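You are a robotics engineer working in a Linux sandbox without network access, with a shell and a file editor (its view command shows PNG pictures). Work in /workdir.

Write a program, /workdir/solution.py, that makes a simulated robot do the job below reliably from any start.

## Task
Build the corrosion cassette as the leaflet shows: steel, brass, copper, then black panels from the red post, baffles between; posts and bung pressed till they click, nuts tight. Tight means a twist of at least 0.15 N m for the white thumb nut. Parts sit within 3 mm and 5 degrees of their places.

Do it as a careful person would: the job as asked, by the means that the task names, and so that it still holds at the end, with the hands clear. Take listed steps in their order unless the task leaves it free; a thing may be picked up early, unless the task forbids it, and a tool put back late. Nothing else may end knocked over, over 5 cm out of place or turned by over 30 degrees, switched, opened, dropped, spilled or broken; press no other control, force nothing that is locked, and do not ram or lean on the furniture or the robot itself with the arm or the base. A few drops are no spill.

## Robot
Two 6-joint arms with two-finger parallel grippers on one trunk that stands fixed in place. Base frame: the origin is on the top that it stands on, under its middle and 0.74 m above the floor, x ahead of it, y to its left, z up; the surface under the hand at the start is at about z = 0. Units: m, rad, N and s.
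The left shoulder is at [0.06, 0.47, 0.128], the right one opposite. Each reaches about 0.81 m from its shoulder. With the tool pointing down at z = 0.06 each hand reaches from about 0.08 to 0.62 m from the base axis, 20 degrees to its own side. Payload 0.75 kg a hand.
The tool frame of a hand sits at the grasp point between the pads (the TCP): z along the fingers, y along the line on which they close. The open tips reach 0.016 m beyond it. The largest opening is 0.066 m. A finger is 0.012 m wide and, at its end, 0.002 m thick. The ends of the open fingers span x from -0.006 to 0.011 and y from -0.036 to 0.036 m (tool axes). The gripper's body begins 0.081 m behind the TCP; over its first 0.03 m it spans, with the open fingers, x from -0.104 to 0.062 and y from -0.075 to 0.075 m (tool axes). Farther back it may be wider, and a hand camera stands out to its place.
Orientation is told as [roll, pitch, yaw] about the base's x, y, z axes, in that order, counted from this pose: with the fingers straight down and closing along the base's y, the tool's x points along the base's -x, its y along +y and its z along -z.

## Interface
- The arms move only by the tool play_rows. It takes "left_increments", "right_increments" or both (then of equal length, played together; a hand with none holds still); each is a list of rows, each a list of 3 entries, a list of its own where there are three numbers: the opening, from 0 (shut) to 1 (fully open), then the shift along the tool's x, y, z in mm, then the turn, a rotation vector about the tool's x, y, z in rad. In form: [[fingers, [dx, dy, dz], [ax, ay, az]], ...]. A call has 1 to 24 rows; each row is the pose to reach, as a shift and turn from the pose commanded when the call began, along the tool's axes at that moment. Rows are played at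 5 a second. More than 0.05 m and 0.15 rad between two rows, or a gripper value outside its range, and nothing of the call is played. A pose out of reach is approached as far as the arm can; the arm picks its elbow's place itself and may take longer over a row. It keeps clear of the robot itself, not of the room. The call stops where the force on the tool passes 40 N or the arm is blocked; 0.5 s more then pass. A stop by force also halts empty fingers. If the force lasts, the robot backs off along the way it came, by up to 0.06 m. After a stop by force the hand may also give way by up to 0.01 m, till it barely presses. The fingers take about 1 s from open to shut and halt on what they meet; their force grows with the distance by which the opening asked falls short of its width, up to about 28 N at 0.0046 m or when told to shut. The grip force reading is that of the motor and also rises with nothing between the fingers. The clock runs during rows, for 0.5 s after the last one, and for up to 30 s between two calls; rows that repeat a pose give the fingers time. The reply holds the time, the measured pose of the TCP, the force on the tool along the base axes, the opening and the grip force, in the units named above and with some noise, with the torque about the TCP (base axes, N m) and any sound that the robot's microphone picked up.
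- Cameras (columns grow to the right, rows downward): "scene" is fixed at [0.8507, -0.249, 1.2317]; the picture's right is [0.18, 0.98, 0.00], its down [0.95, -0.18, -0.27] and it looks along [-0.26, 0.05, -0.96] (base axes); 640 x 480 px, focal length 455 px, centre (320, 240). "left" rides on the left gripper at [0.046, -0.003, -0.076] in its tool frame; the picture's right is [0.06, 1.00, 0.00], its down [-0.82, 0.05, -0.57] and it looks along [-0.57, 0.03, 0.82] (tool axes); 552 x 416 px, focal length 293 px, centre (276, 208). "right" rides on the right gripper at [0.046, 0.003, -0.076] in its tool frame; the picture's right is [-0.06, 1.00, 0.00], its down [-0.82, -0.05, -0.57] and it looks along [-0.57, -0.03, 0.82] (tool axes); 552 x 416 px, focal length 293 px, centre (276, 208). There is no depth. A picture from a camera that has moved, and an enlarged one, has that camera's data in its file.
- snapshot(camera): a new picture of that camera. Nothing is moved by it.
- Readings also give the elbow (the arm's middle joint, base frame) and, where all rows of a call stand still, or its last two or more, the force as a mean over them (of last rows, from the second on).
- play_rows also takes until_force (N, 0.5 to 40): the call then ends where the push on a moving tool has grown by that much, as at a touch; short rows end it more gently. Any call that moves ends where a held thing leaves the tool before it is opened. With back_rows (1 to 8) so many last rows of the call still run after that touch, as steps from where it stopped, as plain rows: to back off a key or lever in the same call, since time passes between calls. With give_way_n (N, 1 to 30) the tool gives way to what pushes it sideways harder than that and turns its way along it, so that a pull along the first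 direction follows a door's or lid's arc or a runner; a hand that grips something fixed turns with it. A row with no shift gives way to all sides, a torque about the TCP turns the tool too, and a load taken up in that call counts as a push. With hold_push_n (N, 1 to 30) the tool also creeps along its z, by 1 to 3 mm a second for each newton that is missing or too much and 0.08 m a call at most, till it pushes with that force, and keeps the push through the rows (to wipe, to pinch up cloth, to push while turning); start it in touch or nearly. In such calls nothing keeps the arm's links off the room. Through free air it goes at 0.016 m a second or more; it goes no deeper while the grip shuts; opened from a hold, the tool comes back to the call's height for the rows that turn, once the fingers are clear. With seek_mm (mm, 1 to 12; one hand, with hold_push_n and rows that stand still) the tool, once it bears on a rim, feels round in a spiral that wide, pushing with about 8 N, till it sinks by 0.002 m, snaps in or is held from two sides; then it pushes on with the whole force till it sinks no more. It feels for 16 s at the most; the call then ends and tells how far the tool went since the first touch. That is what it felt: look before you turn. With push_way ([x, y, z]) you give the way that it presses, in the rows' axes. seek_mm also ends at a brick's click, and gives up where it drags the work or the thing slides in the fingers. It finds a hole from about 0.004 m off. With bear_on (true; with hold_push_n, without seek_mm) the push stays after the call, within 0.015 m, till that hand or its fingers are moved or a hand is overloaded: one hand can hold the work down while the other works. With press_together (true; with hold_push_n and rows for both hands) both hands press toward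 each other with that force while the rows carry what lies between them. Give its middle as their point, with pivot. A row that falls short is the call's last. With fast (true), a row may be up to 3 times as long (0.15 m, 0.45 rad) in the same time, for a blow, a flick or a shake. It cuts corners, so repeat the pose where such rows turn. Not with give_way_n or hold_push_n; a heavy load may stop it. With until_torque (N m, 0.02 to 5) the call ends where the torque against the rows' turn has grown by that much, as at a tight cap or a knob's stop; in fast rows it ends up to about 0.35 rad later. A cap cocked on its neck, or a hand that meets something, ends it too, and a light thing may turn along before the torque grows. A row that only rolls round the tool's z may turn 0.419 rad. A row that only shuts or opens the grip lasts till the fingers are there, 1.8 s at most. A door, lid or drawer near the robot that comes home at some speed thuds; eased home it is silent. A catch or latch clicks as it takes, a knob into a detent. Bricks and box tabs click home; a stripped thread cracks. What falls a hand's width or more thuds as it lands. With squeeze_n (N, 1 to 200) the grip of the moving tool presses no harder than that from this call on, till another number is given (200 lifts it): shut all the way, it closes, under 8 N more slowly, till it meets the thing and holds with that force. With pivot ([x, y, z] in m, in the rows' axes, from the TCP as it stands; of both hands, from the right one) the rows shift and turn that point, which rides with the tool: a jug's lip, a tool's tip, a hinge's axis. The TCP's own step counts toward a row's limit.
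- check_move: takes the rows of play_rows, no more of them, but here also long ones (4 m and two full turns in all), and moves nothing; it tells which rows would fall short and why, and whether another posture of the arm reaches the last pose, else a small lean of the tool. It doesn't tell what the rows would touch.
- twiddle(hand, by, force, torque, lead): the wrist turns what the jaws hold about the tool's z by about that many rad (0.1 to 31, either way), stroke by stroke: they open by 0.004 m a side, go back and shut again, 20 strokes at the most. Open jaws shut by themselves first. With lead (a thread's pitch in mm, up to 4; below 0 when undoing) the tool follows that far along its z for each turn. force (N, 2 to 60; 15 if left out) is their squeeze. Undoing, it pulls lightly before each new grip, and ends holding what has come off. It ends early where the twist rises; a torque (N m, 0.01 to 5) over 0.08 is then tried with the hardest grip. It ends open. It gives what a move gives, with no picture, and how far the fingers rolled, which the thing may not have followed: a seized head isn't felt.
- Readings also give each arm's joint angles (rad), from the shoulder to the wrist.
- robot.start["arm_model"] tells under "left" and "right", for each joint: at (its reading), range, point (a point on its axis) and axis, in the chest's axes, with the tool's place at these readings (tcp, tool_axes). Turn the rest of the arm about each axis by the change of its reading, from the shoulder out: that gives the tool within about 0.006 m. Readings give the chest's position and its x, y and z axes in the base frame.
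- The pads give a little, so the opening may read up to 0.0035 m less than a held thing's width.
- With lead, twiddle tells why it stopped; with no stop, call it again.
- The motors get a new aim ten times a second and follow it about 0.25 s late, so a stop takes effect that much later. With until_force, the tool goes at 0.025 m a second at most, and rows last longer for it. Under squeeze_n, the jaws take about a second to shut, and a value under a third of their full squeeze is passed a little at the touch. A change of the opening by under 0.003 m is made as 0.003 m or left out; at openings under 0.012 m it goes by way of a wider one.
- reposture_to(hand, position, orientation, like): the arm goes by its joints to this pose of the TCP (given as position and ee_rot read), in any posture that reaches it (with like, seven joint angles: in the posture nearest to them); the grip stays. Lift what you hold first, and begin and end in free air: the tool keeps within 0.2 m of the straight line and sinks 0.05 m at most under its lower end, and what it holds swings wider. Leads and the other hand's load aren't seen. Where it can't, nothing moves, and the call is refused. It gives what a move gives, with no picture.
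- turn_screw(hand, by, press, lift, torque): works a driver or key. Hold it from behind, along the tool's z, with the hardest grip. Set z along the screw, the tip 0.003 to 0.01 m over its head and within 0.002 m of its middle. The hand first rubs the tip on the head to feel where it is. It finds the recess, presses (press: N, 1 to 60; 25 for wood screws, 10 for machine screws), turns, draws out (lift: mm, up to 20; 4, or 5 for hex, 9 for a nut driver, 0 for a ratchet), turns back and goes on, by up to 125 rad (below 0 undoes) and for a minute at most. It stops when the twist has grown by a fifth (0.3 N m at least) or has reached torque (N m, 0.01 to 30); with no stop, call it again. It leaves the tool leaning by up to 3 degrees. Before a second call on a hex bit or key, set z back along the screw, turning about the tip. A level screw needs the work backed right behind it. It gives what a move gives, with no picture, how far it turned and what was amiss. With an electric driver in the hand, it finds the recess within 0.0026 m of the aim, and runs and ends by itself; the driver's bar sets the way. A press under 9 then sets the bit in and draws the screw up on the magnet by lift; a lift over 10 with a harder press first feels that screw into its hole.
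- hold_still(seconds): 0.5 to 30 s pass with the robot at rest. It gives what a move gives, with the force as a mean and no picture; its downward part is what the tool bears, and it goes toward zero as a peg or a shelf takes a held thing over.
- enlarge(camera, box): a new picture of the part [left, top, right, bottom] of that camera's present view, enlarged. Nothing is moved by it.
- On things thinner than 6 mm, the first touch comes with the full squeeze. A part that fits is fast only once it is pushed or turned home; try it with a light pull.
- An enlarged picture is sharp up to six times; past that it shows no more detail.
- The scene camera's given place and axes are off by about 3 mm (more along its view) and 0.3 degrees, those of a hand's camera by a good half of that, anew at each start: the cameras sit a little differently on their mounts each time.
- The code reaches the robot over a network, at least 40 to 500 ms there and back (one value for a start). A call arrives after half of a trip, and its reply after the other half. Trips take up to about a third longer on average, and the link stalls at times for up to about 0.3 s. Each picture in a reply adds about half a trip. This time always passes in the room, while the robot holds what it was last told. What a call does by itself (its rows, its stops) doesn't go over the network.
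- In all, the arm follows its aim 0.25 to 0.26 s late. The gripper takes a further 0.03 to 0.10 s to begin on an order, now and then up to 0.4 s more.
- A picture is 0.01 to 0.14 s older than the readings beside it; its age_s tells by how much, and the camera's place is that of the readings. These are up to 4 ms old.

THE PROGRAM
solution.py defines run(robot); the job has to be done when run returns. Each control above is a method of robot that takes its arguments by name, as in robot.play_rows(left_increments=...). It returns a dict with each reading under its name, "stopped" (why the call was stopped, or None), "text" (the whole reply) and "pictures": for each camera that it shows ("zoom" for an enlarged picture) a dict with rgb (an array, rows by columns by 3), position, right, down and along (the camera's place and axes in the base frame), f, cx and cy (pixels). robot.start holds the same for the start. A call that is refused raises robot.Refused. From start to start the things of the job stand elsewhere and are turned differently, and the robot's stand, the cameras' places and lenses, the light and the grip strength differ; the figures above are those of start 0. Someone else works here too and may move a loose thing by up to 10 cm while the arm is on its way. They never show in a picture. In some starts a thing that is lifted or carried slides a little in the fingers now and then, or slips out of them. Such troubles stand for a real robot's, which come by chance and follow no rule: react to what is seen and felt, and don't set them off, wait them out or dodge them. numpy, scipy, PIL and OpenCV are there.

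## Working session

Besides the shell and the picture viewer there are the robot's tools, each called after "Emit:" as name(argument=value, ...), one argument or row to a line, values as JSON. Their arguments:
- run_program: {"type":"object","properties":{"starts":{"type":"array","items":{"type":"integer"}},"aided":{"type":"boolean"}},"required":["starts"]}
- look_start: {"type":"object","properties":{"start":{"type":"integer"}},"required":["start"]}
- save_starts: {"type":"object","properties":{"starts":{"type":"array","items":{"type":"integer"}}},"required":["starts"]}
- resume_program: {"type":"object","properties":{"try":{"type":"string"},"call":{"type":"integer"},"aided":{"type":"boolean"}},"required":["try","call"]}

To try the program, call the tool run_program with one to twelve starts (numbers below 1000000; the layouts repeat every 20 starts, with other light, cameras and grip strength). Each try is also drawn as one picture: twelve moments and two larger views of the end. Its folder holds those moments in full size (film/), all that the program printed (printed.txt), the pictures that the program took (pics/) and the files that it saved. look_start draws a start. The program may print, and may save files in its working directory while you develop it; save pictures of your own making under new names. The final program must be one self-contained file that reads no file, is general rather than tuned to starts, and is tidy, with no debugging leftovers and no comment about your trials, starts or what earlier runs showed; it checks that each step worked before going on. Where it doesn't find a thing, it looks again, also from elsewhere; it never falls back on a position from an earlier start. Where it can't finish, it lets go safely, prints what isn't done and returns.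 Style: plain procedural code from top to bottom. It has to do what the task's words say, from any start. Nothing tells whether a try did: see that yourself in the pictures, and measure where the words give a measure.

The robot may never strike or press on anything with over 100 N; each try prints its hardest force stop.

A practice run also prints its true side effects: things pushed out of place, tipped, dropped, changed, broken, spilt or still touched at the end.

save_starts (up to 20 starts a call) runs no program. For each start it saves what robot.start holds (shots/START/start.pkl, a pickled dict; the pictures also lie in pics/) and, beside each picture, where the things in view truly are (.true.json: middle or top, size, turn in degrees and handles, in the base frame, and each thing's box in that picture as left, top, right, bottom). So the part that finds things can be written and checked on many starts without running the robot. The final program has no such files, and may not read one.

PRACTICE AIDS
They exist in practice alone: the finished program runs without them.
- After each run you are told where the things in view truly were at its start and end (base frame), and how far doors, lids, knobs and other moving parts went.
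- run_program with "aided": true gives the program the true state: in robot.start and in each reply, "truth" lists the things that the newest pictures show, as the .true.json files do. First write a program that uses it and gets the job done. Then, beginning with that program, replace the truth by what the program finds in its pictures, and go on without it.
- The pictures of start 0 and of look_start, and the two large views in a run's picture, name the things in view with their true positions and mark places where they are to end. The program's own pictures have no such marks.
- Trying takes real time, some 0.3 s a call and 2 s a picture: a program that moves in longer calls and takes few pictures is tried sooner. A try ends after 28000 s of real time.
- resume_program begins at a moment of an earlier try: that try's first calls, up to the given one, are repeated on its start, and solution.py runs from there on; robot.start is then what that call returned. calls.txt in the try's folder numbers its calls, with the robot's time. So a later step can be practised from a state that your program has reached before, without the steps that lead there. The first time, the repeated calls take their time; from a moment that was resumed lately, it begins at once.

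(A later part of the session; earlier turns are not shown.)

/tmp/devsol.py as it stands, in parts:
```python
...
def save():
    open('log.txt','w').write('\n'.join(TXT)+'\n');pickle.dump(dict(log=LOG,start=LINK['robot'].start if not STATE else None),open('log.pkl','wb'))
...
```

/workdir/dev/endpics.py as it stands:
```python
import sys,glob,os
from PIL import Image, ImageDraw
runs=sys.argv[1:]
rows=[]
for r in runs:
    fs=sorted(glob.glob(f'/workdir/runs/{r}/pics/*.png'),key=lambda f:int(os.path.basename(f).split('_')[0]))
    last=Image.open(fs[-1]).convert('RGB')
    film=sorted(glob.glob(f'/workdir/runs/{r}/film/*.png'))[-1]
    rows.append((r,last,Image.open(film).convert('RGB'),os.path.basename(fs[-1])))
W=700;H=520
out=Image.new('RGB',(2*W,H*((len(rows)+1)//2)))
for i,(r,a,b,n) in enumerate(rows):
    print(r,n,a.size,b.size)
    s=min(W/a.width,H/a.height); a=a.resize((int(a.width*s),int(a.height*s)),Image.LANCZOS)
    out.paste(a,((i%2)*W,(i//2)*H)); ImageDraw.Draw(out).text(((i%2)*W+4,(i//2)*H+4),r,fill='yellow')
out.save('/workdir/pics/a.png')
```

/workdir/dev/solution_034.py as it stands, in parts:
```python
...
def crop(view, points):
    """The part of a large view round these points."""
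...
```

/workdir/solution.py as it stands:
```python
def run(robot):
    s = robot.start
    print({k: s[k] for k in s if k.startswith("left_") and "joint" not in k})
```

Emit:
resume_program(
  try="035_start313",
  call=87,
)

```text
start 313: the program ran to its end; ended at 263 s after 0 calls; force stops 0; side effects: none; picture: runs/037_start313/film.png
truly, at the start (base frame, m): cassette base middle [0.499, 0.026, 0.016], turned 89.0 degrees; slotted rail middle [0.627, 0.122, 0.014], turned -79.0 degrees; slotted rail middle [0.519, 0.277, 0.017], turned -178.0 degrees; steel panel middle [0.539, -0.297, 0.036], turned 91.0 degrees; steel panel middle [0.614, -0.337, 0.036], turned 91.0 degrees; white baffle middle [0.465, -0.382, 0.036], turned 91.0 degrees; brass panel middle [0.613, -0.253, 0.036], turned 91.0 degrees; brass panel middle [0.465, -0.34, 0.036], turned 91.0 degrees; white baffle middle [0.54, -0.381, 0.036], turned 91.0 degrees; copper panel middle [0.615, -0.379, 0.036], turned 91.0 degrees; copper panel middle [0.538, -0.255, 0.036], turned 91.0 degrees; white baffle middle [0.464, -0.298, 0.036], turned 91.0 degrees; anodised panel middle [0.614, -0.295, 0.036], turned 91.0 degrees; anodised panel middle [0.539, -0.339, 0.036], turned 91.0 degrees; keeper bar middle [0.518, 0.323, 0.02], turned -178.0 degrees; purple lot tag middle [0.386, -0.291, 0.027], turned 91.0 degrees
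truly, at the end (base frame, m): cassette base middle [0.499, 0.026, 0.016], turned 89.0 degrees; slotted rail middle [0.379, 0.5, 0.011], turned -120.0 degrees; slotted rail middle [0.519, 0.277, 0.017], turned -178.0 degrees; steel panel middle [0.539, -0.297, 0.036], turned 91.0 degrees; steel panel middle [0.614, -0.337, 0.036], turned 91.0 degrees; white baffle middle [0.465, -0.382, 0.036], turned 91.0 degrees; brass panel middle [0.613, -0.253, 0.036], turned 91.0 degrees; brass panel middle [0.465, -0.34, 0.036], turned 91.0 degrees; white baffle middle [0.54, -0.381, 0.036], turned 91.0 degrees; copper panel middle [0.615, -0.379, 0.036], turned 91.0 degrees; copper panel middle [0.538, -0.255, 0.036], turned 91.0 degrees; white baffle middle [0.464, -0.298, 0.036], turned 91.0 degrees; anodised panel middle [0.614, -0.295, 0.036], turned 91.0 degrees; anodised panel middle [0.539, -0.339, 0.036], turned 91.0 degrees; keeper bar middle [0.518, 0.323, 0.02], turned -178.0 degrees; purple lot tag middle [0.386, -0.291, 0.027], turned 91.0 degrees
{'left_position': [0.3682, 0.0659, 0.0622], 'left_ee_rot': [-0.04, -0.647, -2.59], 'left_wrist_force': [0.7, -2.7, -6.8], 'left_wrist_torque': [-0.22, -0.12, 0.19], 'left_width': 0.0379, 'left_grasp_force': 0.0, 'left_elbow': [0.2529, 0.3078, 0.3011]}
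```

Emit:
resume_program(
  try="035_start313",
  call=88,
)

```text
start 313: the program ran to its end; ended at 269 s after 0 calls; force stops 0; side effects: none; picture: runs/038_start313/film.png
truly, at the start (base frame, m): cassette base middle [0.499, 0.026, 0.016], turned 89.0 degrees; slotted rail middle [0.627, 0.122, 0.014], turned -79.0 degrees; slotted rail middle [0.519, 0.277, 0.017], turned -178.0 degrees; steel panel middle [0.539, -0.297, 0.036], turned 91.0 degrees; steel panel middle [0.614, -0.337, 0.036], turned 91.0 degrees; white baffle middle [0.465, -0.382, 0.036], turned 91.0 degrees; brass panel middle [0.613, -0.253, 0.036], turned 91.0 degrees; brass panel middle [0.465, -0.34, 0.036], turned 91.0 degrees; white baffle middle [0.54, -0.381, 0.036], turned 91.0 degrees; copper panel middle [0.615, -0.379, 0.036], turned 91.0 degrees; copper panel middle [0.538, -0.255, 0.036], turned 91.0 degrees; white baffle middle [0.464, -0.298, 0.036], turned 91.0 degrees; anodised panel middle [0.614, -0.295, 0.036], turned 91.0 degrees; anodised panel middle [0.539, -0.339, 0.036], turned 91.0 degrees; keeper bar middle [0.518, 0.323, 0.02], turned -178.0 degrees; purple lot tag middle [0.386, -0.291, 0.027], turned 91.0 degrees
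truly, at the end (base frame, m): cassette base middle [0.499, 0.026, 0.016], turned 89.0 degrees; slotted rail middle [0.379, 0.5, 0.011], turned -120.0 degrees; slotted rail middle [0.519, 0.277, 0.017], turned -178.0 degrees; steel panel middle [0.539, -0.297, 0.036], turned 91.0 degrees; steel panel middle [0.614, -0.337, 0.036], turned 91.0 degrees; white baffle middle [0.465, -0.382, 0.036], turned 91.0 degrees; brass panel middle [0.613, -0.253, 0.036], turned 91.0 degrees; brass panel middle [0.465, -0.34, 0.036], turned 91.0 degrees; white baffle middle [0.54, -0.381, 0.036], turned 91.0 degrees; copper panel middle [0.615, -0.379, 0.036], turned 91.0 degrees; copper panel middle [0.538, -0.255, 0.036], turned 91.0 degrees; white baffle middle [0.464, -0.298, 0.036], turned 91.0 degrees; anodised panel middle [0.614, -0.295, 0.036], turned 91.0 degrees; anodised panel middle [0.539, -0.339, 0.036], turned 91.0 degrees; keeper bar middle [0.518, 0.323, 0.02], turned -178.0 degrees; purple lot tag middle [0.386, -0.291, 0.027], turned 91.0 degrees
{'left_position': [0.3811, 0.4694, 0.1955], 'left_ee_rot': [-0.143, -0.136, -0.459], 'left_wrist_force': [10.8, 0.3, 2.9], 'left_wrist_torque': [-0.15, 0.26, -0.07], 'left_width': 0.0379, 'left_grasp_force': 0.1, 'left_elbow': [0.0748, 0.472, 0.4341]}
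```

```bash
cd /workdir; cp dev/solution_034.py solution.py; cmp solution.py runs/035_start313/solution.py && echo restored; grep -n "^def rest" -A14 solution.py; grep -n "^def travel" -A32 solution.py; grep -n "^REST\|REST =" solution.py; ls runs/038_start313/film
```

```text
restored
988:def resting_posture(hand):
989-    return np.array([SIDE[hand] * 0.45, -0.3, 2.0, 0, 1.3, 0])
990-
991-
992-def shortfall(hand, corners):
993-    """How much room a way through joint space lacks; little is asked for near its ends."""
994-    path = in_rows(hand, np.array(corners), 0.6)
995-    path = np.r_[[corners[0]], path]
996-    room = room_for(hand, path)
997-    gone = np.r_[0, np.cumsum(np.linalg.norm(np.diff(tool_at(hand, path)[:, :3, 3], axis=0), axis=1))]
998-    wanted = np.minimum(np.minimum(room[0] + 0.25 * gone, room[-1] + 0.25 * (gone[-1] - gone)) - 3 * MM, 25 * MM)
999-    return (wanted - room).max()
1000-
1001-
1002-def route_to(hand, goal):
--
1039:def rest(hand):
1040-    if np.abs(joints(hand) - resting_posture(hand)).max() > 0.05:
1041-        travel(hand, resting_posture(hand), False)
1042-
1043-
1044-# ---------------------------------------------------------------- measuring with the cameras
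1045-
1046-def plain_view(camera):
1047-    """The whole field of a camera as it stands, without taking a picture."""
1048-    picture = LINK["first pictures"][camera]
1049-    return dict(rgb=picture["rgb"], T=where(camera + " lens"), f=picture["f"],
1050-                centre=np.array([picture["cx"], picture["cy"]]) - 0.5)
1051-
1052-
1053-def take_picture(camera, corners=None):
1022:def travel(hand, goal, make_way=True):
1023-    """Go to a posture round everything; the other arm makes way if it has to."""
1024-    other = OTHER[hand]
1025-    for _ in range(3):
1026-        if make_way and room_for(hand, goal[None], alone=True)[0] > room_for(hand, goal[None])[0] < 15 * MM:
1027-            rest(other)
1028-        lack, route = route_to(hand, goal)
1029-        if lack > 5 * MM and make_way and np.abs(joints(other) - resting_posture(other)).max() > 0.1:
1030-            rest(other)
1031-            lack, route = route_to(hand, goal)
1032-        if lack > 18 * MM:
1033-            raise Trouble(f"no free way for the {hand} arm")
1034-        if not play(hand, in_rows(hand, np.array(route))):
1035-            return
1036-    raise Trouble(f"the {hand} arm is held up on its way")
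1037-
1038-
1039-def rest(hand):
1040-    if np.abs(joints(hand) - resting_posture(hand)).max() > 0.05:
1041-        travel(hand, resting_posture(hand), False)
1042-
1043-
1044-# ---------------------------------------------------------------- measuring with the cameras
1045-
1046-def plain_view(camera):
1047-    """The whole field of a camera as it stands, without taking a picture."""
1048-    picture = LINK["first pictures"][camera]
1049-    return dict(rgb=picture["rgb"], T=where(camera + " lens"), f=picture["f"],
1050-                centre=np.array([picture["cx"], picture["cy"]]) - 0.5)
1051-
1052-
1053-def take_picture(camera, corners=None):
1054-    """A new picture, enlarged to hold the given pixels of the whole field."""
00_262s.png
01_262s.png
02_262s.png
03_262s.png
04_262s.png
05_262s.png
06_269s.png
07_269s.png
08_269s.png
09_269s.png
10_269s.png
11_269s.png
```

```bash
cd /workdir; rm -f pics/a.png; python3 - <<'E'
from PIL import Image, ImageDraw
fs=['runs/035_start313/film/02_119s.png','runs/035_start313/film/03_269s.png','runs/038_start313/film/11_269s.png','runs/035_start313/film/04_407s.png']
out=Image.new('RGB',(1280,800))
for i,f in enumerate(fs):
    a=Image.open(f).convert('RGB'); out.paste(a,((i%2)*640,(i//2)*400)); ImageDraw.Draw(out).text(((i%2)*640+4,(i//2)*400+4),f,fill='red')
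out.save('pics/a.png')
E
cat runs/035_start313/pics/115_zoom.json | head -c 900
```

```text
{"position": [1.1046, -0.659, 1.009], "right": [0.7452, 0.6669, 0.0], "down": [0.4737, -0.5294, -0.7038], "along": [-0.4693, 0.5245, -0.7104], "f": 980.9, "cx": 345.4, "cy": 126.7, "age_s": 0.043}
```

View /workdir/pics/a.png

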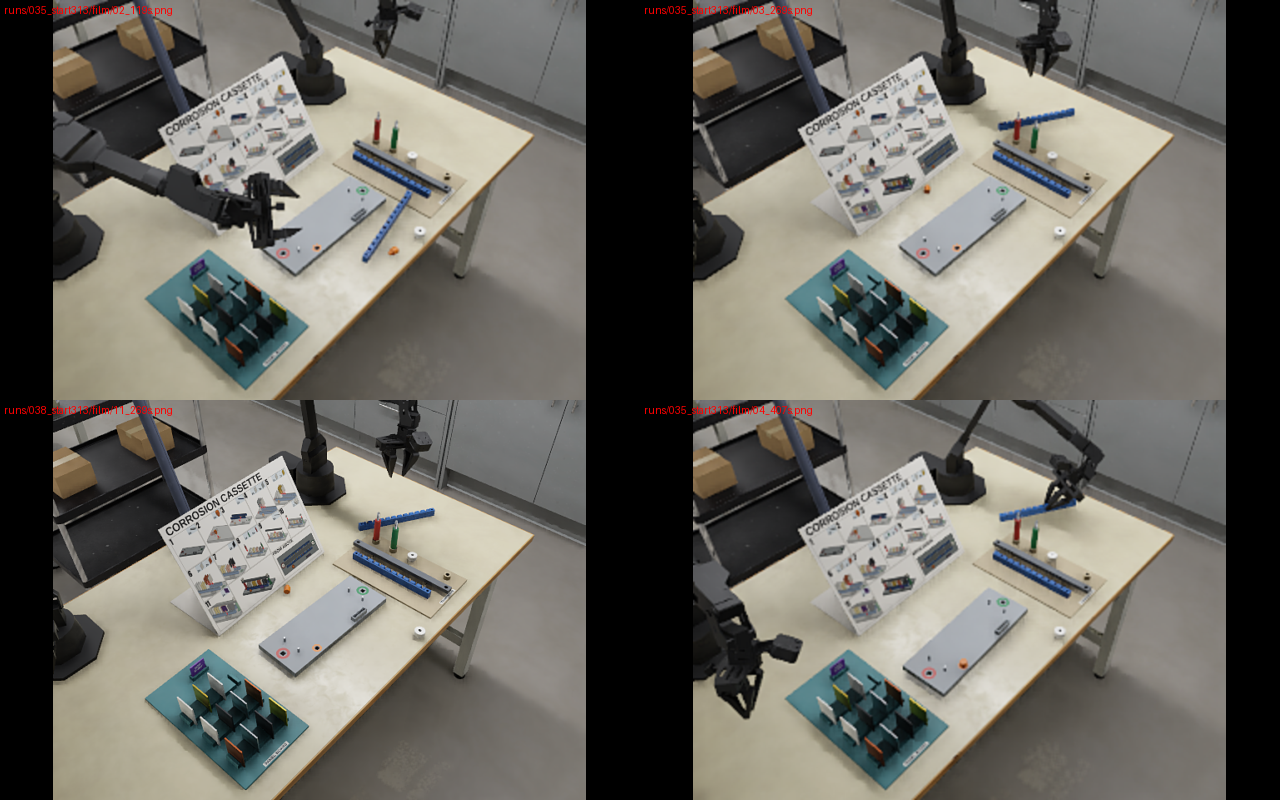

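```bash
cd /workdir; cat > solution.py <<'E'
def run(robot):
    s = robot.start
    print({k: s[k] for k in s if k.startswith("right_") and "joint" not in k}, s.get("heard"), s.get("stopped"))
E
```

```text
(no output)
```

Emit:
resume_program(
  try="035_start313",
  call=90,
)

```text
start 313: the program ran to its end; ended at 278 s after 0 calls; force stops 0; side effects: none; picture: runs/039_start313/film.png
truly, at the start (base frame, m): cassette base middle [0.499, 0.026, 0.016], turned 89.0 degrees; slotted rail middle [0.627, 0.122, 0.014], turned -79.0 degrees; slotted rail middle [0.519, 0.277, 0.017], turned -178.0 degrees; steel panel middle [0.539, -0.297, 0.036], turned 91.0 degrees; steel panel middle [0.614, -0.337, 0.036], turned 91.0 degrees; white baffle middle [0.465, -0.382, 0.036], turned 91.0 degrees; brass panel middle [0.613, -0.253, 0.036], turned 91.0 degrees; brass panel middle [0.465, -0.34, 0.036], turned 91.0 degrees; white baffle middle [0.54, -0.381, 0.036], turned 91.0 degrees; copper panel middle [0.615, -0.379, 0.036], turned 91.0 degrees; copper panel middle [0.538, -0.255, 0.036], turned 91.0 degrees; white baffle middle [0.464, -0.298, 0.036], turned 91.0 degrees; anodised panel middle [0.614, -0.295, 0.036], turned 91.0 degrees; anodised panel middle [0.539, -0.339, 0.036], turned 91.0 degrees; keeper bar middle [0.518, 0.323, 0.02], turned -178.0 degrees; purple lot tag middle [0.386, -0.291, 0.027], turned 91.0 degrees
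truly, at the end (base frame, m): cassette base middle [0.539, -0.007, 0.016], turned 93.0 degrees; slotted rail middle [0.379, 0.5, 0.011], turned -120.0 degrees; slotted rail middle [0.519, 0.277, 0.017], turned -178.0 degrees; steel panel middle [0.539, -0.297, 0.036], turned 91.0 degrees; steel panel middle [0.614, -0.337, 0.036], turned 91.0 degrees; white baffle middle [0.465, -0.382, 0.036], turned 91.0 degrees; brass panel middle [0.613, -0.253, 0.036], turned 91.0 degrees; brass panel middle [0.465, -0.34, 0.036], turned 91.0 degrees; white baffle middle [0.54, -0.381, 0.036], turned 91.0 degrees; copper panel middle [0.615, -0.379, 0.036], turned 91.0 degrees; copper panel middle [0.538, -0.255, 0.036], turned 91.0 degrees; white baffle middle [0.464, -0.298, 0.036], turned 91.0 degrees; anodised panel middle [0.614, -0.295, 0.036], turned 91.0 degrees; anodised panel middle [0.539, -0.339, 0.036], turned 91.0 degrees; keeper bar middle [0.518, 0.323, 0.02], turned -178.0 degrees; purple lot tag middle [0.386, -0.291, 0.027], turned 91.0 degrees
{'right_position': [0.4244, -0.0819, 0.0893], 'right_ee_rot': [0.201, -0.63, 1.791], 'right_wrist_force': [-12.5, -7.9, -0.4], 'right_wrist_torque': [-0.09, -0.11, -0.01], 'right_width': 0.054, 'right_grasp_force': 0.0, 'right_elbow': [0.249, -0.3451, 0.3332]} None None
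```

Emit:
resume_program(
  try="035_start313",
  call=89,
)

```text
start 313: the program ran to its end; ended at 272 s after 0 calls; force stops 0; side effects: none; picture: runs/040_start313/film.png
truly, at the start (base frame, m): cassette base middle [0.499, 0.026, 0.016], turned 89.0 degrees; slotted rail middle [0.627, 0.122, 0.014], turned -79.0 degrees; slotted rail middle [0.519, 0.277, 0.017], turned -178.0 degrees; steel panel middle [0.539, -0.297, 0.036], turned 91.0 degrees; steel panel middle [0.614, -0.337, 0.036], turned 91.0 degrees; white baffle middle [0.465, -0.382, 0.036], turned 91.0 degrees; brass panel middle [0.613, -0.253, 0.036], turned 91.0 degrees; brass panel middle [0.465, -0.34, 0.036], turned 91.0 degrees; white baffle middle [0.54, -0.381, 0.036], turned 91.0 degrees; copper panel middle [0.615, -0.379, 0.036], turned 91.0 degrees; copper panel middle [0.538, -0.255, 0.036], turned 91.0 degrees; white baffle middle [0.464, -0.298, 0.036], turned 91.0 degrees; anodised panel middle [0.614, -0.295, 0.036], turned 91.0 degrees; anodised panel middle [0.539, -0.339, 0.036], turned 91.0 degrees; keeper bar middle [0.518, 0.323, 0.02], turned -178.0 degrees; purple lot tag middle [0.386, -0.291, 0.027], turned 91.0 degrees
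truly, at the end (base frame, m): cassette base middle [0.499, 0.026, 0.016], turned 89.0 degrees; slotted rail middle [0.379, 0.5, 0.011], turned -120.0 degrees; slotted rail middle [0.519, 0.277, 0.017], turned -178.0 degrees; steel panel middle [0.539, -0.297, 0.036], turned 91.0 degrees; steel panel middle [0.614, -0.337, 0.036], turned 91.0 degrees; white baffle middle [0.465, -0.382, 0.036], turned 91.0 degrees; brass panel middle [0.613, -0.253, 0.036], turned 91.0 degrees; brass panel middle [0.465, -0.34, 0.036], turned 91.0 degrees; white baffle middle [0.54, -0.381, 0.036], turned 91.0 degrees; copper panel middle [0.615, -0.379, 0.036], turned 91.0 degrees; copper panel middle [0.538, -0.255, 0.036], turned 91.0 degrees; white baffle middle [0.464, -0.298, 0.036], turned 91.0 degrees; anodised panel middle [0.614, -0.295, 0.036], turned 91.0 degrees; anodised panel middle [0.539, -0.339, 0.036], turned 91.0 degrees; keeper bar middle [0.518, 0.323, 0.02], turned -178.0 degrees; purple lot tag middle [0.386, -0.291, 0.027], turned 91.0 degrees
{'right_position': [0.2679, -0.5749, 0.1846], 'right_ee_rot': [-0.026, -0.135, -0.459], 'right_wrist_force': [0.9, 0.7, 0.0], 'right_wrist_torque': [0.02, -0.02, -0.03], 'right_width': 0.066, 'right_grasp_force': 0.0, 'right_elbow': [-0.023, -0.4311, 0.4202]} None None
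```

```bash
cd /workdir; cp dev/solution_034.py solution.py; cmp solution.py runs/035_start313/solution.py && echo restored; rm -f pics/a.png; python3 - <<'E'
from PIL import Image, ImageDraw
import glob
fs=[sorted(glob.glob('runs/040_start313/film/*'))[-1],sorted(glob.glob('runs/039_start313/film/*'))[-1]]
out=Image.new('RGB',(1600,700))
for i,f in enumerate(fs):
    a=Image.open(f).convert('RGB').crop((53,50,453,400)).resize((800,700),Image.LANCZOS); out.paste(a,(i*800,0)); ImageDraw.Draw(out).text((i*800+4,4),f,fill='red')
out.save('pics/a.png')
E
```

```text
restored
```

View /workdir/pics/a.png

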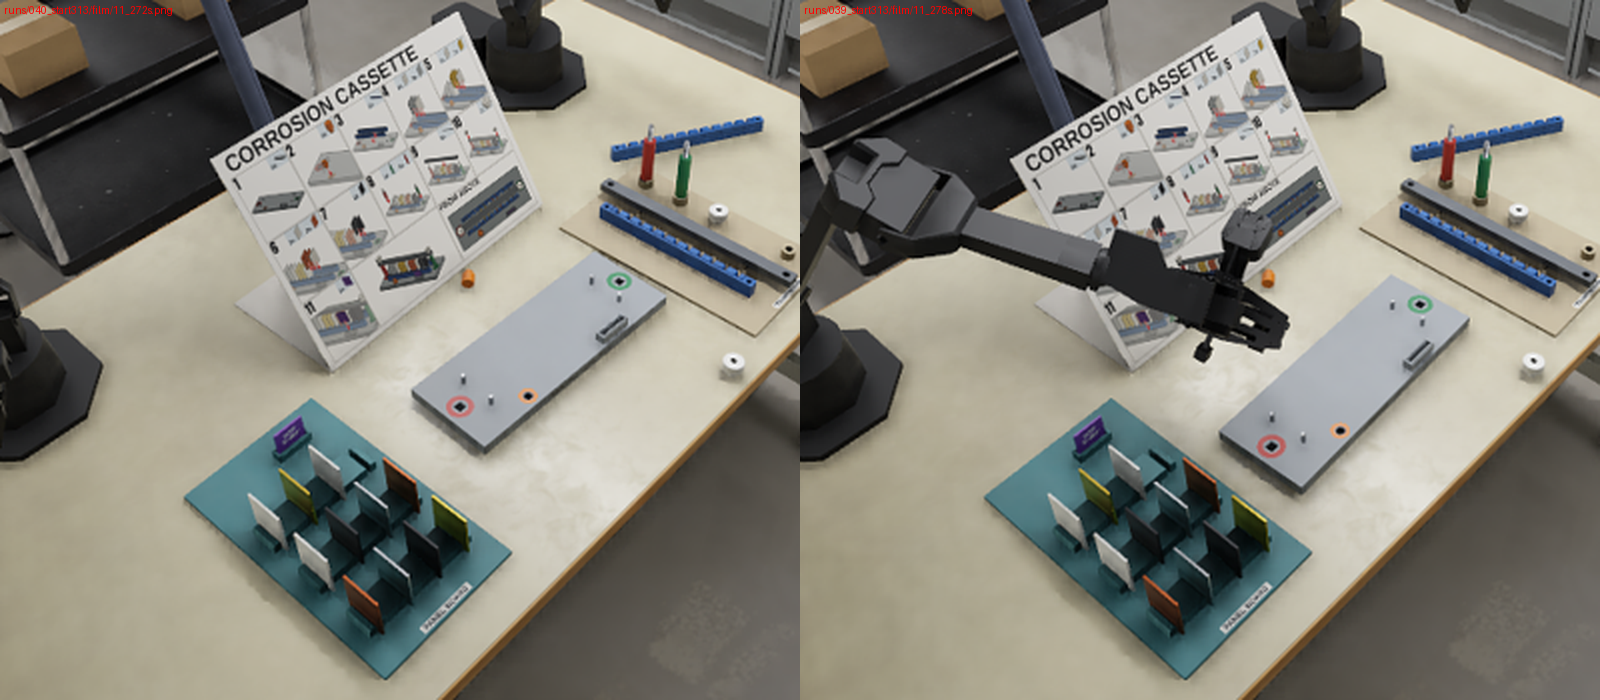

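```bash
cd /workdir; cmp solution.py dev/solution_034.py && wc -l solution.py
```

```text
2528 solution.py
```

Emit:
run_program(
  starts=[307,312,315,300],
)

```text
start 307: the program ran to its end; ended at 2507 s after 1270 calls; force stops 0; side effects: none; picture: runs/041_start307/film.png
truly, at the start (base frame, m): cassette base middle [0.448, 0.012, 0.016], turned 88.0 degrees; slotted rail middle [0.469, 0.228, 0.017], turned -179.0 degrees; slotted rail middle [0.469, 0.27, 0.017], turned -179.0 degrees; steel panel middle [0.498, -0.281, 0.036], turned 87.0 degrees; steel panel middle [0.57, -0.327, 0.036], turned 87.0 degrees; white baffle middle [0.418, -0.361, 0.036], turned 87.0 degrees; brass panel middle [0.575, -0.243, 0.036], turned 87.0 degrees; brass panel middle [0.421, -0.319, 0.036], turned 87.0 degrees; white baffle middle [0.493, -0.365, 0.036], turned 87.0 degrees; copper panel middle [0.568, -0.369, 0.036], turned 87.0 degrees; copper panel middle [0.5, -0.239, 0.036], turned 87.0 degrees; white baffle middle [0.423, -0.277, 0.036], turned 87.0 degrees; anodised panel middle [0.573, -0.285, 0.036], turned 87.0 degrees; anodised panel middle [0.496, -0.323, 0.036], turned 87.0 degrees; keeper bar middle [0.469, 0.316, 0.02], turned -179.0 degrees; purple lot tag middle [0.347, -0.264, 0.027], turned 87.0 degrees
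truly, at the end (base frame, m): cassette base middle [0.443, 0.014, 0.016], turned 90.0 degrees; slotted rail middle [0.419, 0.014, 0.029], turned 90.0 degrees; slotted rail middle [0.467, 0.014, 0.029], turned -90.0 degrees; steel panel middle [0.443, -0.086, 0.056], turned 90.0 degrees; steel panel middle [0.443, -0.066, 0.056], turned 90.0 degrees; white baffle middle [0.444, 0.014, 0.056], turned 89.0 degrees; brass panel middle [0.443, -0.006, 0.056], turned 89.0 degrees; brass panel middle [0.444, -0.026, 0.056], turned 89.0 degrees; white baffle middle [0.444, 0.074, 0.056], turned -91.0 degrees; copper panel middle [0.444, 0.054, 0.056], turned -90.0 degrees; copper panel middle [0.444, 0.034, 0.056], turned -91.0 degrees; white baffle middle [0.444, -0.046, 0.056], turned 90.0 degrees; anodised panel middle [0.444, 0.114, 0.056], turned -91.0 degrees; anodised panel middle [0.443, 0.094, 0.056], turned -91.0 degrees; keeper bar middle [0.443, 0.013, 0.093], turned 90.0 degrees; purple lot tag middle [0.496, 0.085, 0.039], turned 90.0 degrees
The cassette is built.

start 312: the program ran to its end; ended at 2484 s after 1205 calls; force stops 0; side effects: none; picture: runs/041_start312/film.png
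truly, at the start (base frame, m): cassette base middle [0.515, 0.011, 0.016], turned 109.0 degrees; slotted rail middle [0.515, 0.232, 0.017], turned 180.0 degrees; slotted rail middle [0.515, 0.274, 0.017], turned 180.0 degrees; steel panel middle [0.543, -0.288, 0.036], turned 92.0 degrees; steel panel middle [0.62, -0.328, 0.036], turned 92.0 degrees; white baffle middle [0.471, -0.375, 0.036], turned 92.0 degrees; brass panel middle [0.617, -0.244, 0.036], turned 92.0 degrees; brass panel middle [0.47, -0.333, 0.036], turned 92.0 degrees; white baffle middle [0.546, -0.372, 0.036], turned 92.0 degrees; copper panel middle [0.621, -0.37, 0.036], turned 92.0 degrees; copper panel middle [0.542, -0.246, 0.036], turned 92.0 degrees; white baffle middle [0.468, -0.291, 0.036], turned 92.0 degrees; anodised panel middle [0.618, -0.286, 0.036], turned 92.0 degrees; anodised panel middle [0.545, -0.33, 0.036], turned 92.0 degrees; keeper bar middle [0.516, 0.32, 0.02], turned 180.0 degrees; purple lot tag middle [0.391, -0.285, 0.027], turned 92.0 degrees
truly, at the end (base frame, m): cassette base middle [0.512, 0.009, 0.016], turned 108.0 degrees; slotted rail middle [0.49, 0.002, 0.029], turned 108.0 degrees; slotted rail middle [0.535, 0.017, 0.029], turned -72.0 degrees; steel panel middle [0.544, -0.085, 0.056], turned 108.0 degrees; steel panel middle [0.538, -0.066, 0.056], turned 108.0 degrees; white baffle middle [0.513, 0.01, 0.056], turned 108.0 degrees; brass panel middle [0.52, -0.009, 0.056], turned 108.0 degrees; brass panel middle [0.525, -0.028, 0.056], turned 108.0 degrees; white baffle middle [0.494, 0.067, 0.056], turned 108.0 degrees; copper panel middle [0.5, 0.047, 0.056], turned -72.0 degrees; copper panel middle [0.507, 0.029, 0.056], turned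 108.0 degrees; white baffle middle [0.532, -0.047, 0.056], turned 108.0 degrees; anodised panel middle [0.482, 0.104, 0.056], turned -72.0 degrees; anodised panel middle [0.489, 0.085, 0.056], turned -72.0 degrees; keeper bar middle [0.513, 0.008, 0.093], turned 108.0 degrees; purple lot tag middle [0.541, 0.092, 0.039], turned 108.0 degrees
The cassette is built.

start 315: the program ran to its end; ended at 2039 s after 1041 calls; force stops 0; side effects: none; picture: runs/041_start315/film.png
truly, at the start (base frame, m): cassette base middle [0.453, -0.082, 0.016], turned 101.0 degrees; slotted rail middle [0.465, 0.132, 0.017], turned 180.0 degrees; slotted rail middle [0.465, 0.174, 0.017], turned 180.0 degrees; steel panel middle [0.491, -0.398, 0.036], turned 89.0 degrees; steel panel middle [0.565, -0.441, 0.036], turned 89.0 degrees; white baffle middle [0.415, -0.481, 0.036], turned 89.0 degrees; brass panel middle [0.566, -0.357, 0.036], turned 89.0 degrees; brass panel middle [0.415, -0.439, 0.036], turned 89.0 degrees; white baffle middle [0.49, -0.482, 0.036], turned 89.0 degrees; copper panel middle [0.565, -0.483, 0.036], turned 89.0 degrees; copper panel middle [0.491, -0.356, 0.036], turned 89.0 degrees; white baffle middle [0.416, -0.397, 0.036], turned 89.0 degrees; anodised panel middle [0.566, -0.399, 0.036], turned 89.0 degrees; anodised panel middle [0.49, -0.44, 0.036], turned 89.0 degrees; keeper bar middle [0.466, 0.22, 0.02], turned 180.0 degrees; purple lot tag middle [0.339, -0.387, 0.027], turned 89.0 degrees
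truly, at the end (base frame, m): cassette base middle [0.448, -0.081, 0.016], turned 102.0 degrees; slotted rail middle [0.425, -0.085, 0.029], turned 102.0 degrees; slotted rail middle [0.472, -0.076, 0.029], turned -78.0 degrees; steel panel middle [0.47, -0.178, 0.056], turned -79.0 degrees; steel panel middle [0.465, -0.158, 0.056], turned -78.0 degrees; white baffle middle [0.436, -0.021, 0.056], turned 102.0 degrees; brass panel middle [0.456, -0.119, 0.056], turned 102.0 degrees; brass panel middle [0.453, -0.1, 0.056], turned -78.0 degrees; white baffle middle [0.461, -0.139, 0.056], turned -78.0 degrees; copper panel middle [0.441, -0.041, 0.056], turned 102.0 degrees; copper panel middle [0.444, -0.061, 0.056], turned -78.0 degrees; white baffle middle [0.449, -0.08, 0.056], turned -78.0 degrees; anodised panel middle [0.428, 0.017, 0.056], turned -78.0 degrees; anodised panel middle [0.432, -0.003, 0.056], turned 102.0 degrees; keeper bar middle [0.448, -0.082, 0.093], turned 102.0 degrees; purple lot tag middle [0.485, -0.002, 0.039], turned 102.0 degrees
The cassette is built.

start 300: the program ran to its end; ended at 2646 s after 1239 calls; force stops 3, the hardest at 43 N; side effects: none; picture: runs/041_start300/film.png
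truly, at the start (base frame, m): cassette base middle [0.49, -0.013, 0.016], turned 85.0 degrees; slotted rail middle [0.582, 0.216, 0.017], turned 178.0 degrees; slotted rail middle [0.515, 0.274, 0.017], turned 180.0 degrees; steel panel middle [0.55, -0.279, 0.036], turned 90.0 degrees; steel panel middle [0.625, -0.321, 0.036], turned 90.0 degrees; white baffle middle [0.475, -0.363, 0.036], turned 90.0 degrees; brass panel middle [0.625, -0.237, 0.036], turned 90.0 degrees; brass panel middle [0.475, -0.321, 0.036], turned 90.0 degrees; white baffle middle [0.55, -0.363, 0.036], turned 90.0 degrees; copper panel middle [0.625, -0.363, 0.036], turned 90.0 degrees; copper panel middle [0.55, -0.237, 0.036], turned 90.0 degrees; white baffle middle [0.475, -0.279, 0.036], turned 90.0 degrees; anodised panel middle [0.625, -0.279, 0.036], turned 90.0 degrees; anodised panel middle [0.55, -0.321, 0.036], turned 90.0 degrees; keeper bar middle [0.516, 0.32, 0.02], turned 180.0 degrees; purple lot tag middle [0.398, -0.27, 0.027], turned 90.0 degrees
truly, at the end (base frame, m): cassette base middle [0.489, -0.013, 0.016], turned 85.0 degrees; slotted rail middle [0.466, -0.011, 0.029], turned 85.0 degrees; slotted rail middle [0.514, -0.015, 0.029], turned -95.0 degrees; steel panel middle [0.481, -0.113, 0.056], turned 85.0 degrees; steel panel middle [0.483, -0.093, 0.056], turned 85.0 degrees; white baffle middle [0.489, -0.013, 0.056], turned 85.0 degrees; brass panel middle [0.488, -0.034, 0.056], turned 85.0 degrees; brass panel middle [0.487, -0.053, 0.056], turned 85.0 degrees; white baffle middle [0.495, 0.046, 0.056], turned -95.0 degrees; copper panel middle [0.493, 0.027, 0.056], turned -95.0 degrees; copper panel middle [0.492, 0.007, 0.056], turned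 85.0 degrees; white baffle middle [0.485, -0.073, 0.056], turned 85.0 degrees; anodised panel middle [0.499, 0.086, 0.056], turned -95.0 degrees; anodised panel middle [0.496, 0.067, 0.056], turned -95.0 degrees; keeper bar middle [0.489, -0.014, 0.093], turned 85.0 degrees; purple lot tag middle [0.548, 0.053, 0.039], turned 86.0 degrees
The cassette is built.
```

```bash
cd /workdir; cmp solution.py dev/solution_034.py && echo same; rm -f pics/a.png; python3 dev/endpics.py 041_start307 041_start312 041_start315 041_start300; grep -v "play_rows$\|enlarge$\|snapshot$" runs/041_start300/calls.txt | head; cat runs/041_start300/printed.txt
```

```text
same
041_start307 1339_zoom.png (640, 480) (640, 400)
041_start312 1273_zoom.png (640, 480) (640, 400)
041_start315 1103_zoom.png (640, 480) (640, 400)
041_start300 1307_zoom.png (640, 480) (640, 400)
The cassette is built.
```

View /workdir/runs/041_start300/film.png

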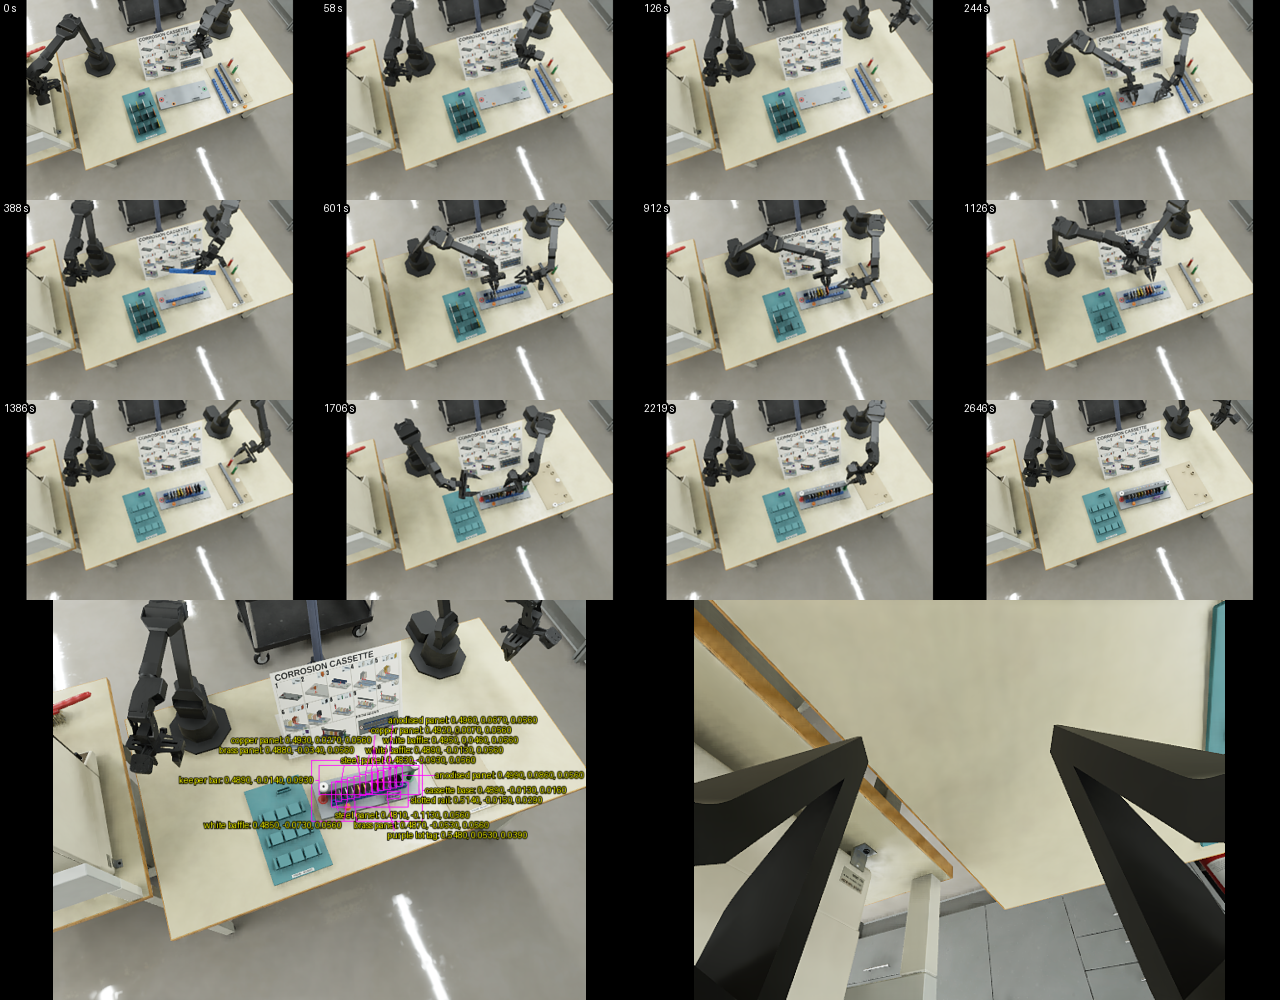

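View /workdir/pics/a.png

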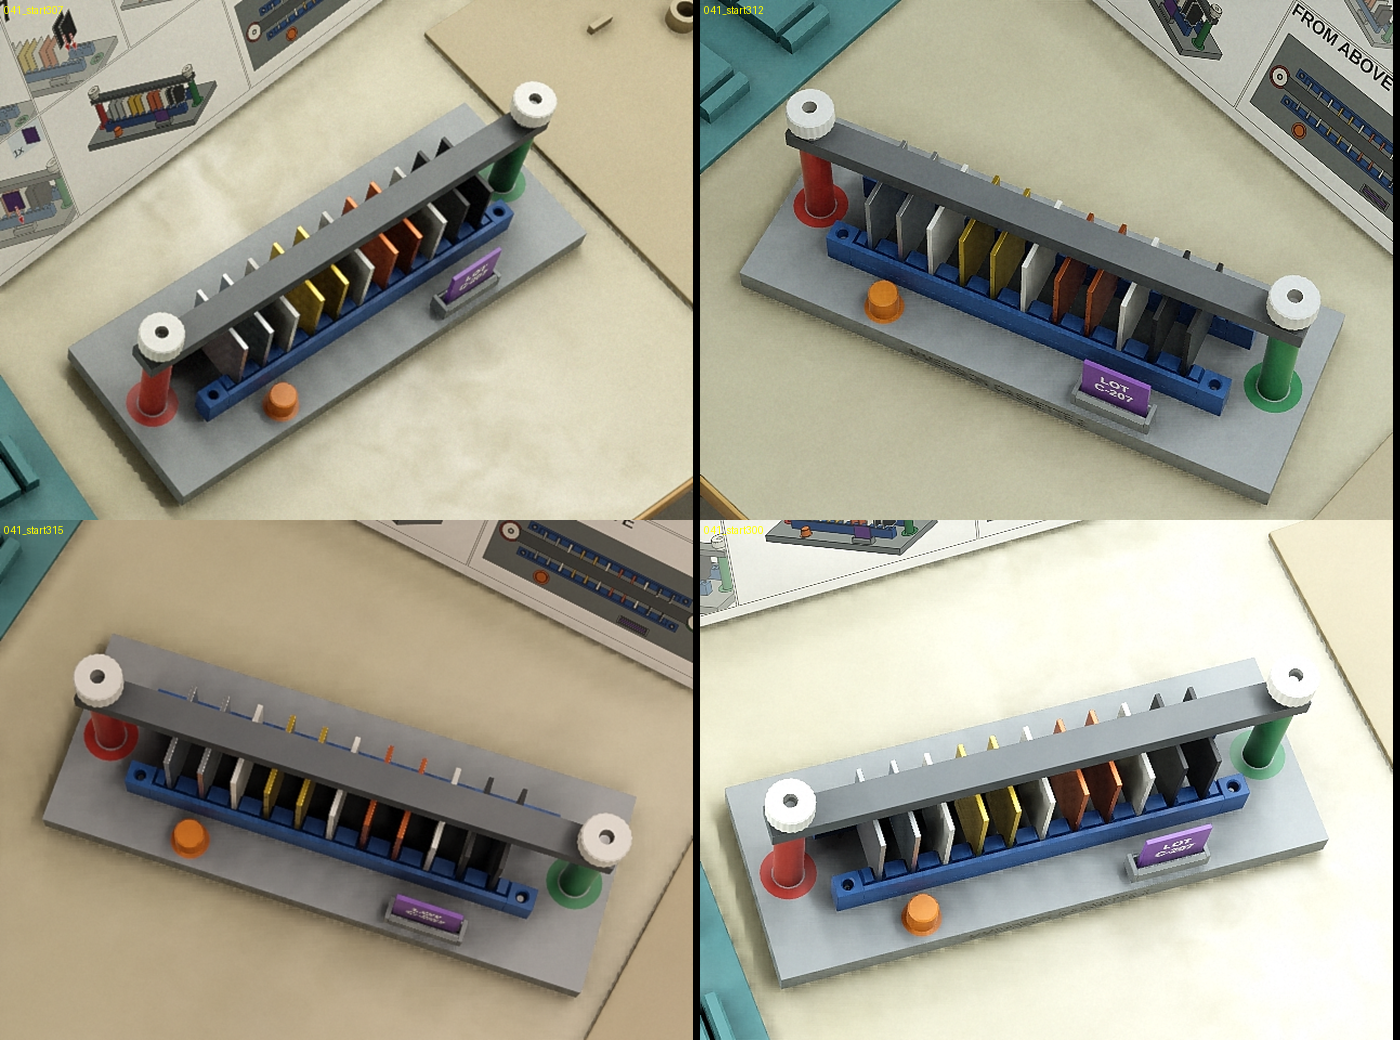

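```bash
cd /workdir; grep -n "open(\|np.load\|pickle\|imread\|imwrite\|\.save(\|truth\|^import\|^from\|print(" solution.py; grep -n -i "start [0-9]\|trial\|earlier run\|debug\|layout" solution.py; head -14 solution.py; for r in runs/034_* runs/035_* runs/041_*; do cmp -s $r/solution.py solution.py && echo -n "same "; echo $r $(grep -c . $r/calls.txt) scene-surveys: $(ls $r/pics | grep -c "_scene.png"); done; grep -v "s play_rows$\|s enlarge$\|s snapshot$" runs/04[1]*/calls.txt runs/03[45]*/calls.txt | head
```

```text
8:import cv2
9:import numpy as np
10:from scipy.optimize import linear_sum_assignment
11:from scipy.spatial import ConvexHull, cKDTree
12:from scipy.spatial.transform import Rotation
2523:        print(f"The arms are not back at rest, as {trouble}.")
2525:        print(f"Stopped, as {reason}. Not done:", ", ".join(f"{colour} {kind}" for colour, kind, _ in left))
2528:        print("Not seen in place at the end: " + ", ".join(amiss) if amiss else "The cassette is built.")
"""Build the corrosion cassette with two soft arms.

Things are found by their colours in the scene camera and measured by fitting the edges of their shapes in all three
cameras. One Kalman filter holds their frames together with the errors of the arms and the lenses. For each step of the
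leaflet a planner picks the hand and the grip, with a hand-over or a regrasp where the reach asks for one. Each part is
watched into its place and checked there; after a mishap the work is looked over again and the step is taken up anew.
"""
import cv2
import numpy as np
from scipy.optimize import linear_sum_assignment
from scipy.spatial import ConvexHull, cKDTree
from scipy.spatial.transform import Rotation

MM = 0.001
same runs/034_start305 1247 scene-surveys: 4
same runs/034_start306 1122 scene-surveys: 3
same runs/034_start309 1226 scene-surveys: 3
same runs/034_start311 1089 scene-surveys: 3
same runs/035_start301 1201 scene-surveys: 2
same runs/035_start304 1259 scene-surveys: 2
same runs/035_start313 1204 scene-surveys: 3
same runs/035_start319 1257 scene-surveys: 2
same runs/041_start300 1239 scene-surveys: 3
same runs/041_start307 1270 scene-surveys: 3
same runs/041_start312 1205 scene-surveys: 2
same runs/041_start315 1041 scene-surveys: 3
```

```bash
cd /workdir; grep -n "survey(\|def survey\|\"scene\")" solution.py | head -20; rm -f pics/a.png pics/b.png; python3 - <<'E'
from PIL import Image, ImageDraw
import glob,os
ev=[]
for r in sorted(glob.glob('runs/034_*')+glob.glob('runs/035_*')+glob.glob('runs/041_*')):
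    fs=sorted(glob.glob(r+'/pics/*.png'),key=lambda f:int(os.path.basename(f).split('_')[0]))
    sc=[i for i,f in enumerate(fs) if f.endswith('_scene.png')][2:]
    for i in sc:
        if '313' in r: continue
        ev.append((r,fs[i-4:i+1])); print(r,[os.path.basename(f) for f in fs[i-4:i+2]])
W,H=360,270
for name,part in (('a',ev[:4]),('b',ev[4:])):
    out=Image.new('RGB',(5*W,len(part)*H))
    for j,(r,fs) in enumerate(part):
        for i,f in enumerate(fs):
            out.paste(Image.open(f).convert('RGB').resize((W,H),Image.LANCZOS),(i*W,j*H)); ImageDraw.Draw(out).text((i*W+4,j*H+4),r[-3:]+' '+os.path.basename(f),fill='red')
    out.save(f'pics/{name}.png')
E
```

```text
1197:def survey():
1200:    whole = take_picture("scene")
1689:        view = survey()
2134:    for camera in (*hands, "scene"):
2464:    view = survey()
runs/034_start305 ['190_left.png', '193_zoom.png', '194_zoom.png', '200_zoom.png', '209_scene.png', '210_zoom.png']
runs/034_start305 ['808_zoom.png', '809_left.png', '811_zoom.png', '812_zoom.png', '819_scene.png', '820_zoom.png']
runs/034_start306 ['456_zoom.png', '457_zoom.png', '459_zoom.png', '460_zoom.png', '472_scene.png', '473_zoom.png']
runs/034_start309 ['828_zoom.png', '836_zoom.png', '842_zoom.png', '843_zoom.png', '849_scene.png', '850_zoom.png']
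runs/034_start311 ['074_zoom.png', '079_zoom.png', '083_zoom.png', '084_zoom.png', '102_scene.png', '103_zoom.png']
runs/041_start300 ['425_zoom.png', '426_zoom.png', '428_zoom.png', '429_zoom.png', '441_scene.png', '442_zoom.png']
runs/041_start307 ['860_zoom.png', '861_zoom.png', '865_zoom.png', '866_zoom.png', '875_scene.png', '876_zoom.png']
runs/041_start315 ['874_right.png', '880_right.png', '901_zoom.png', '902_zoom.png', '908_scene.png', '909_zoom.png']
```

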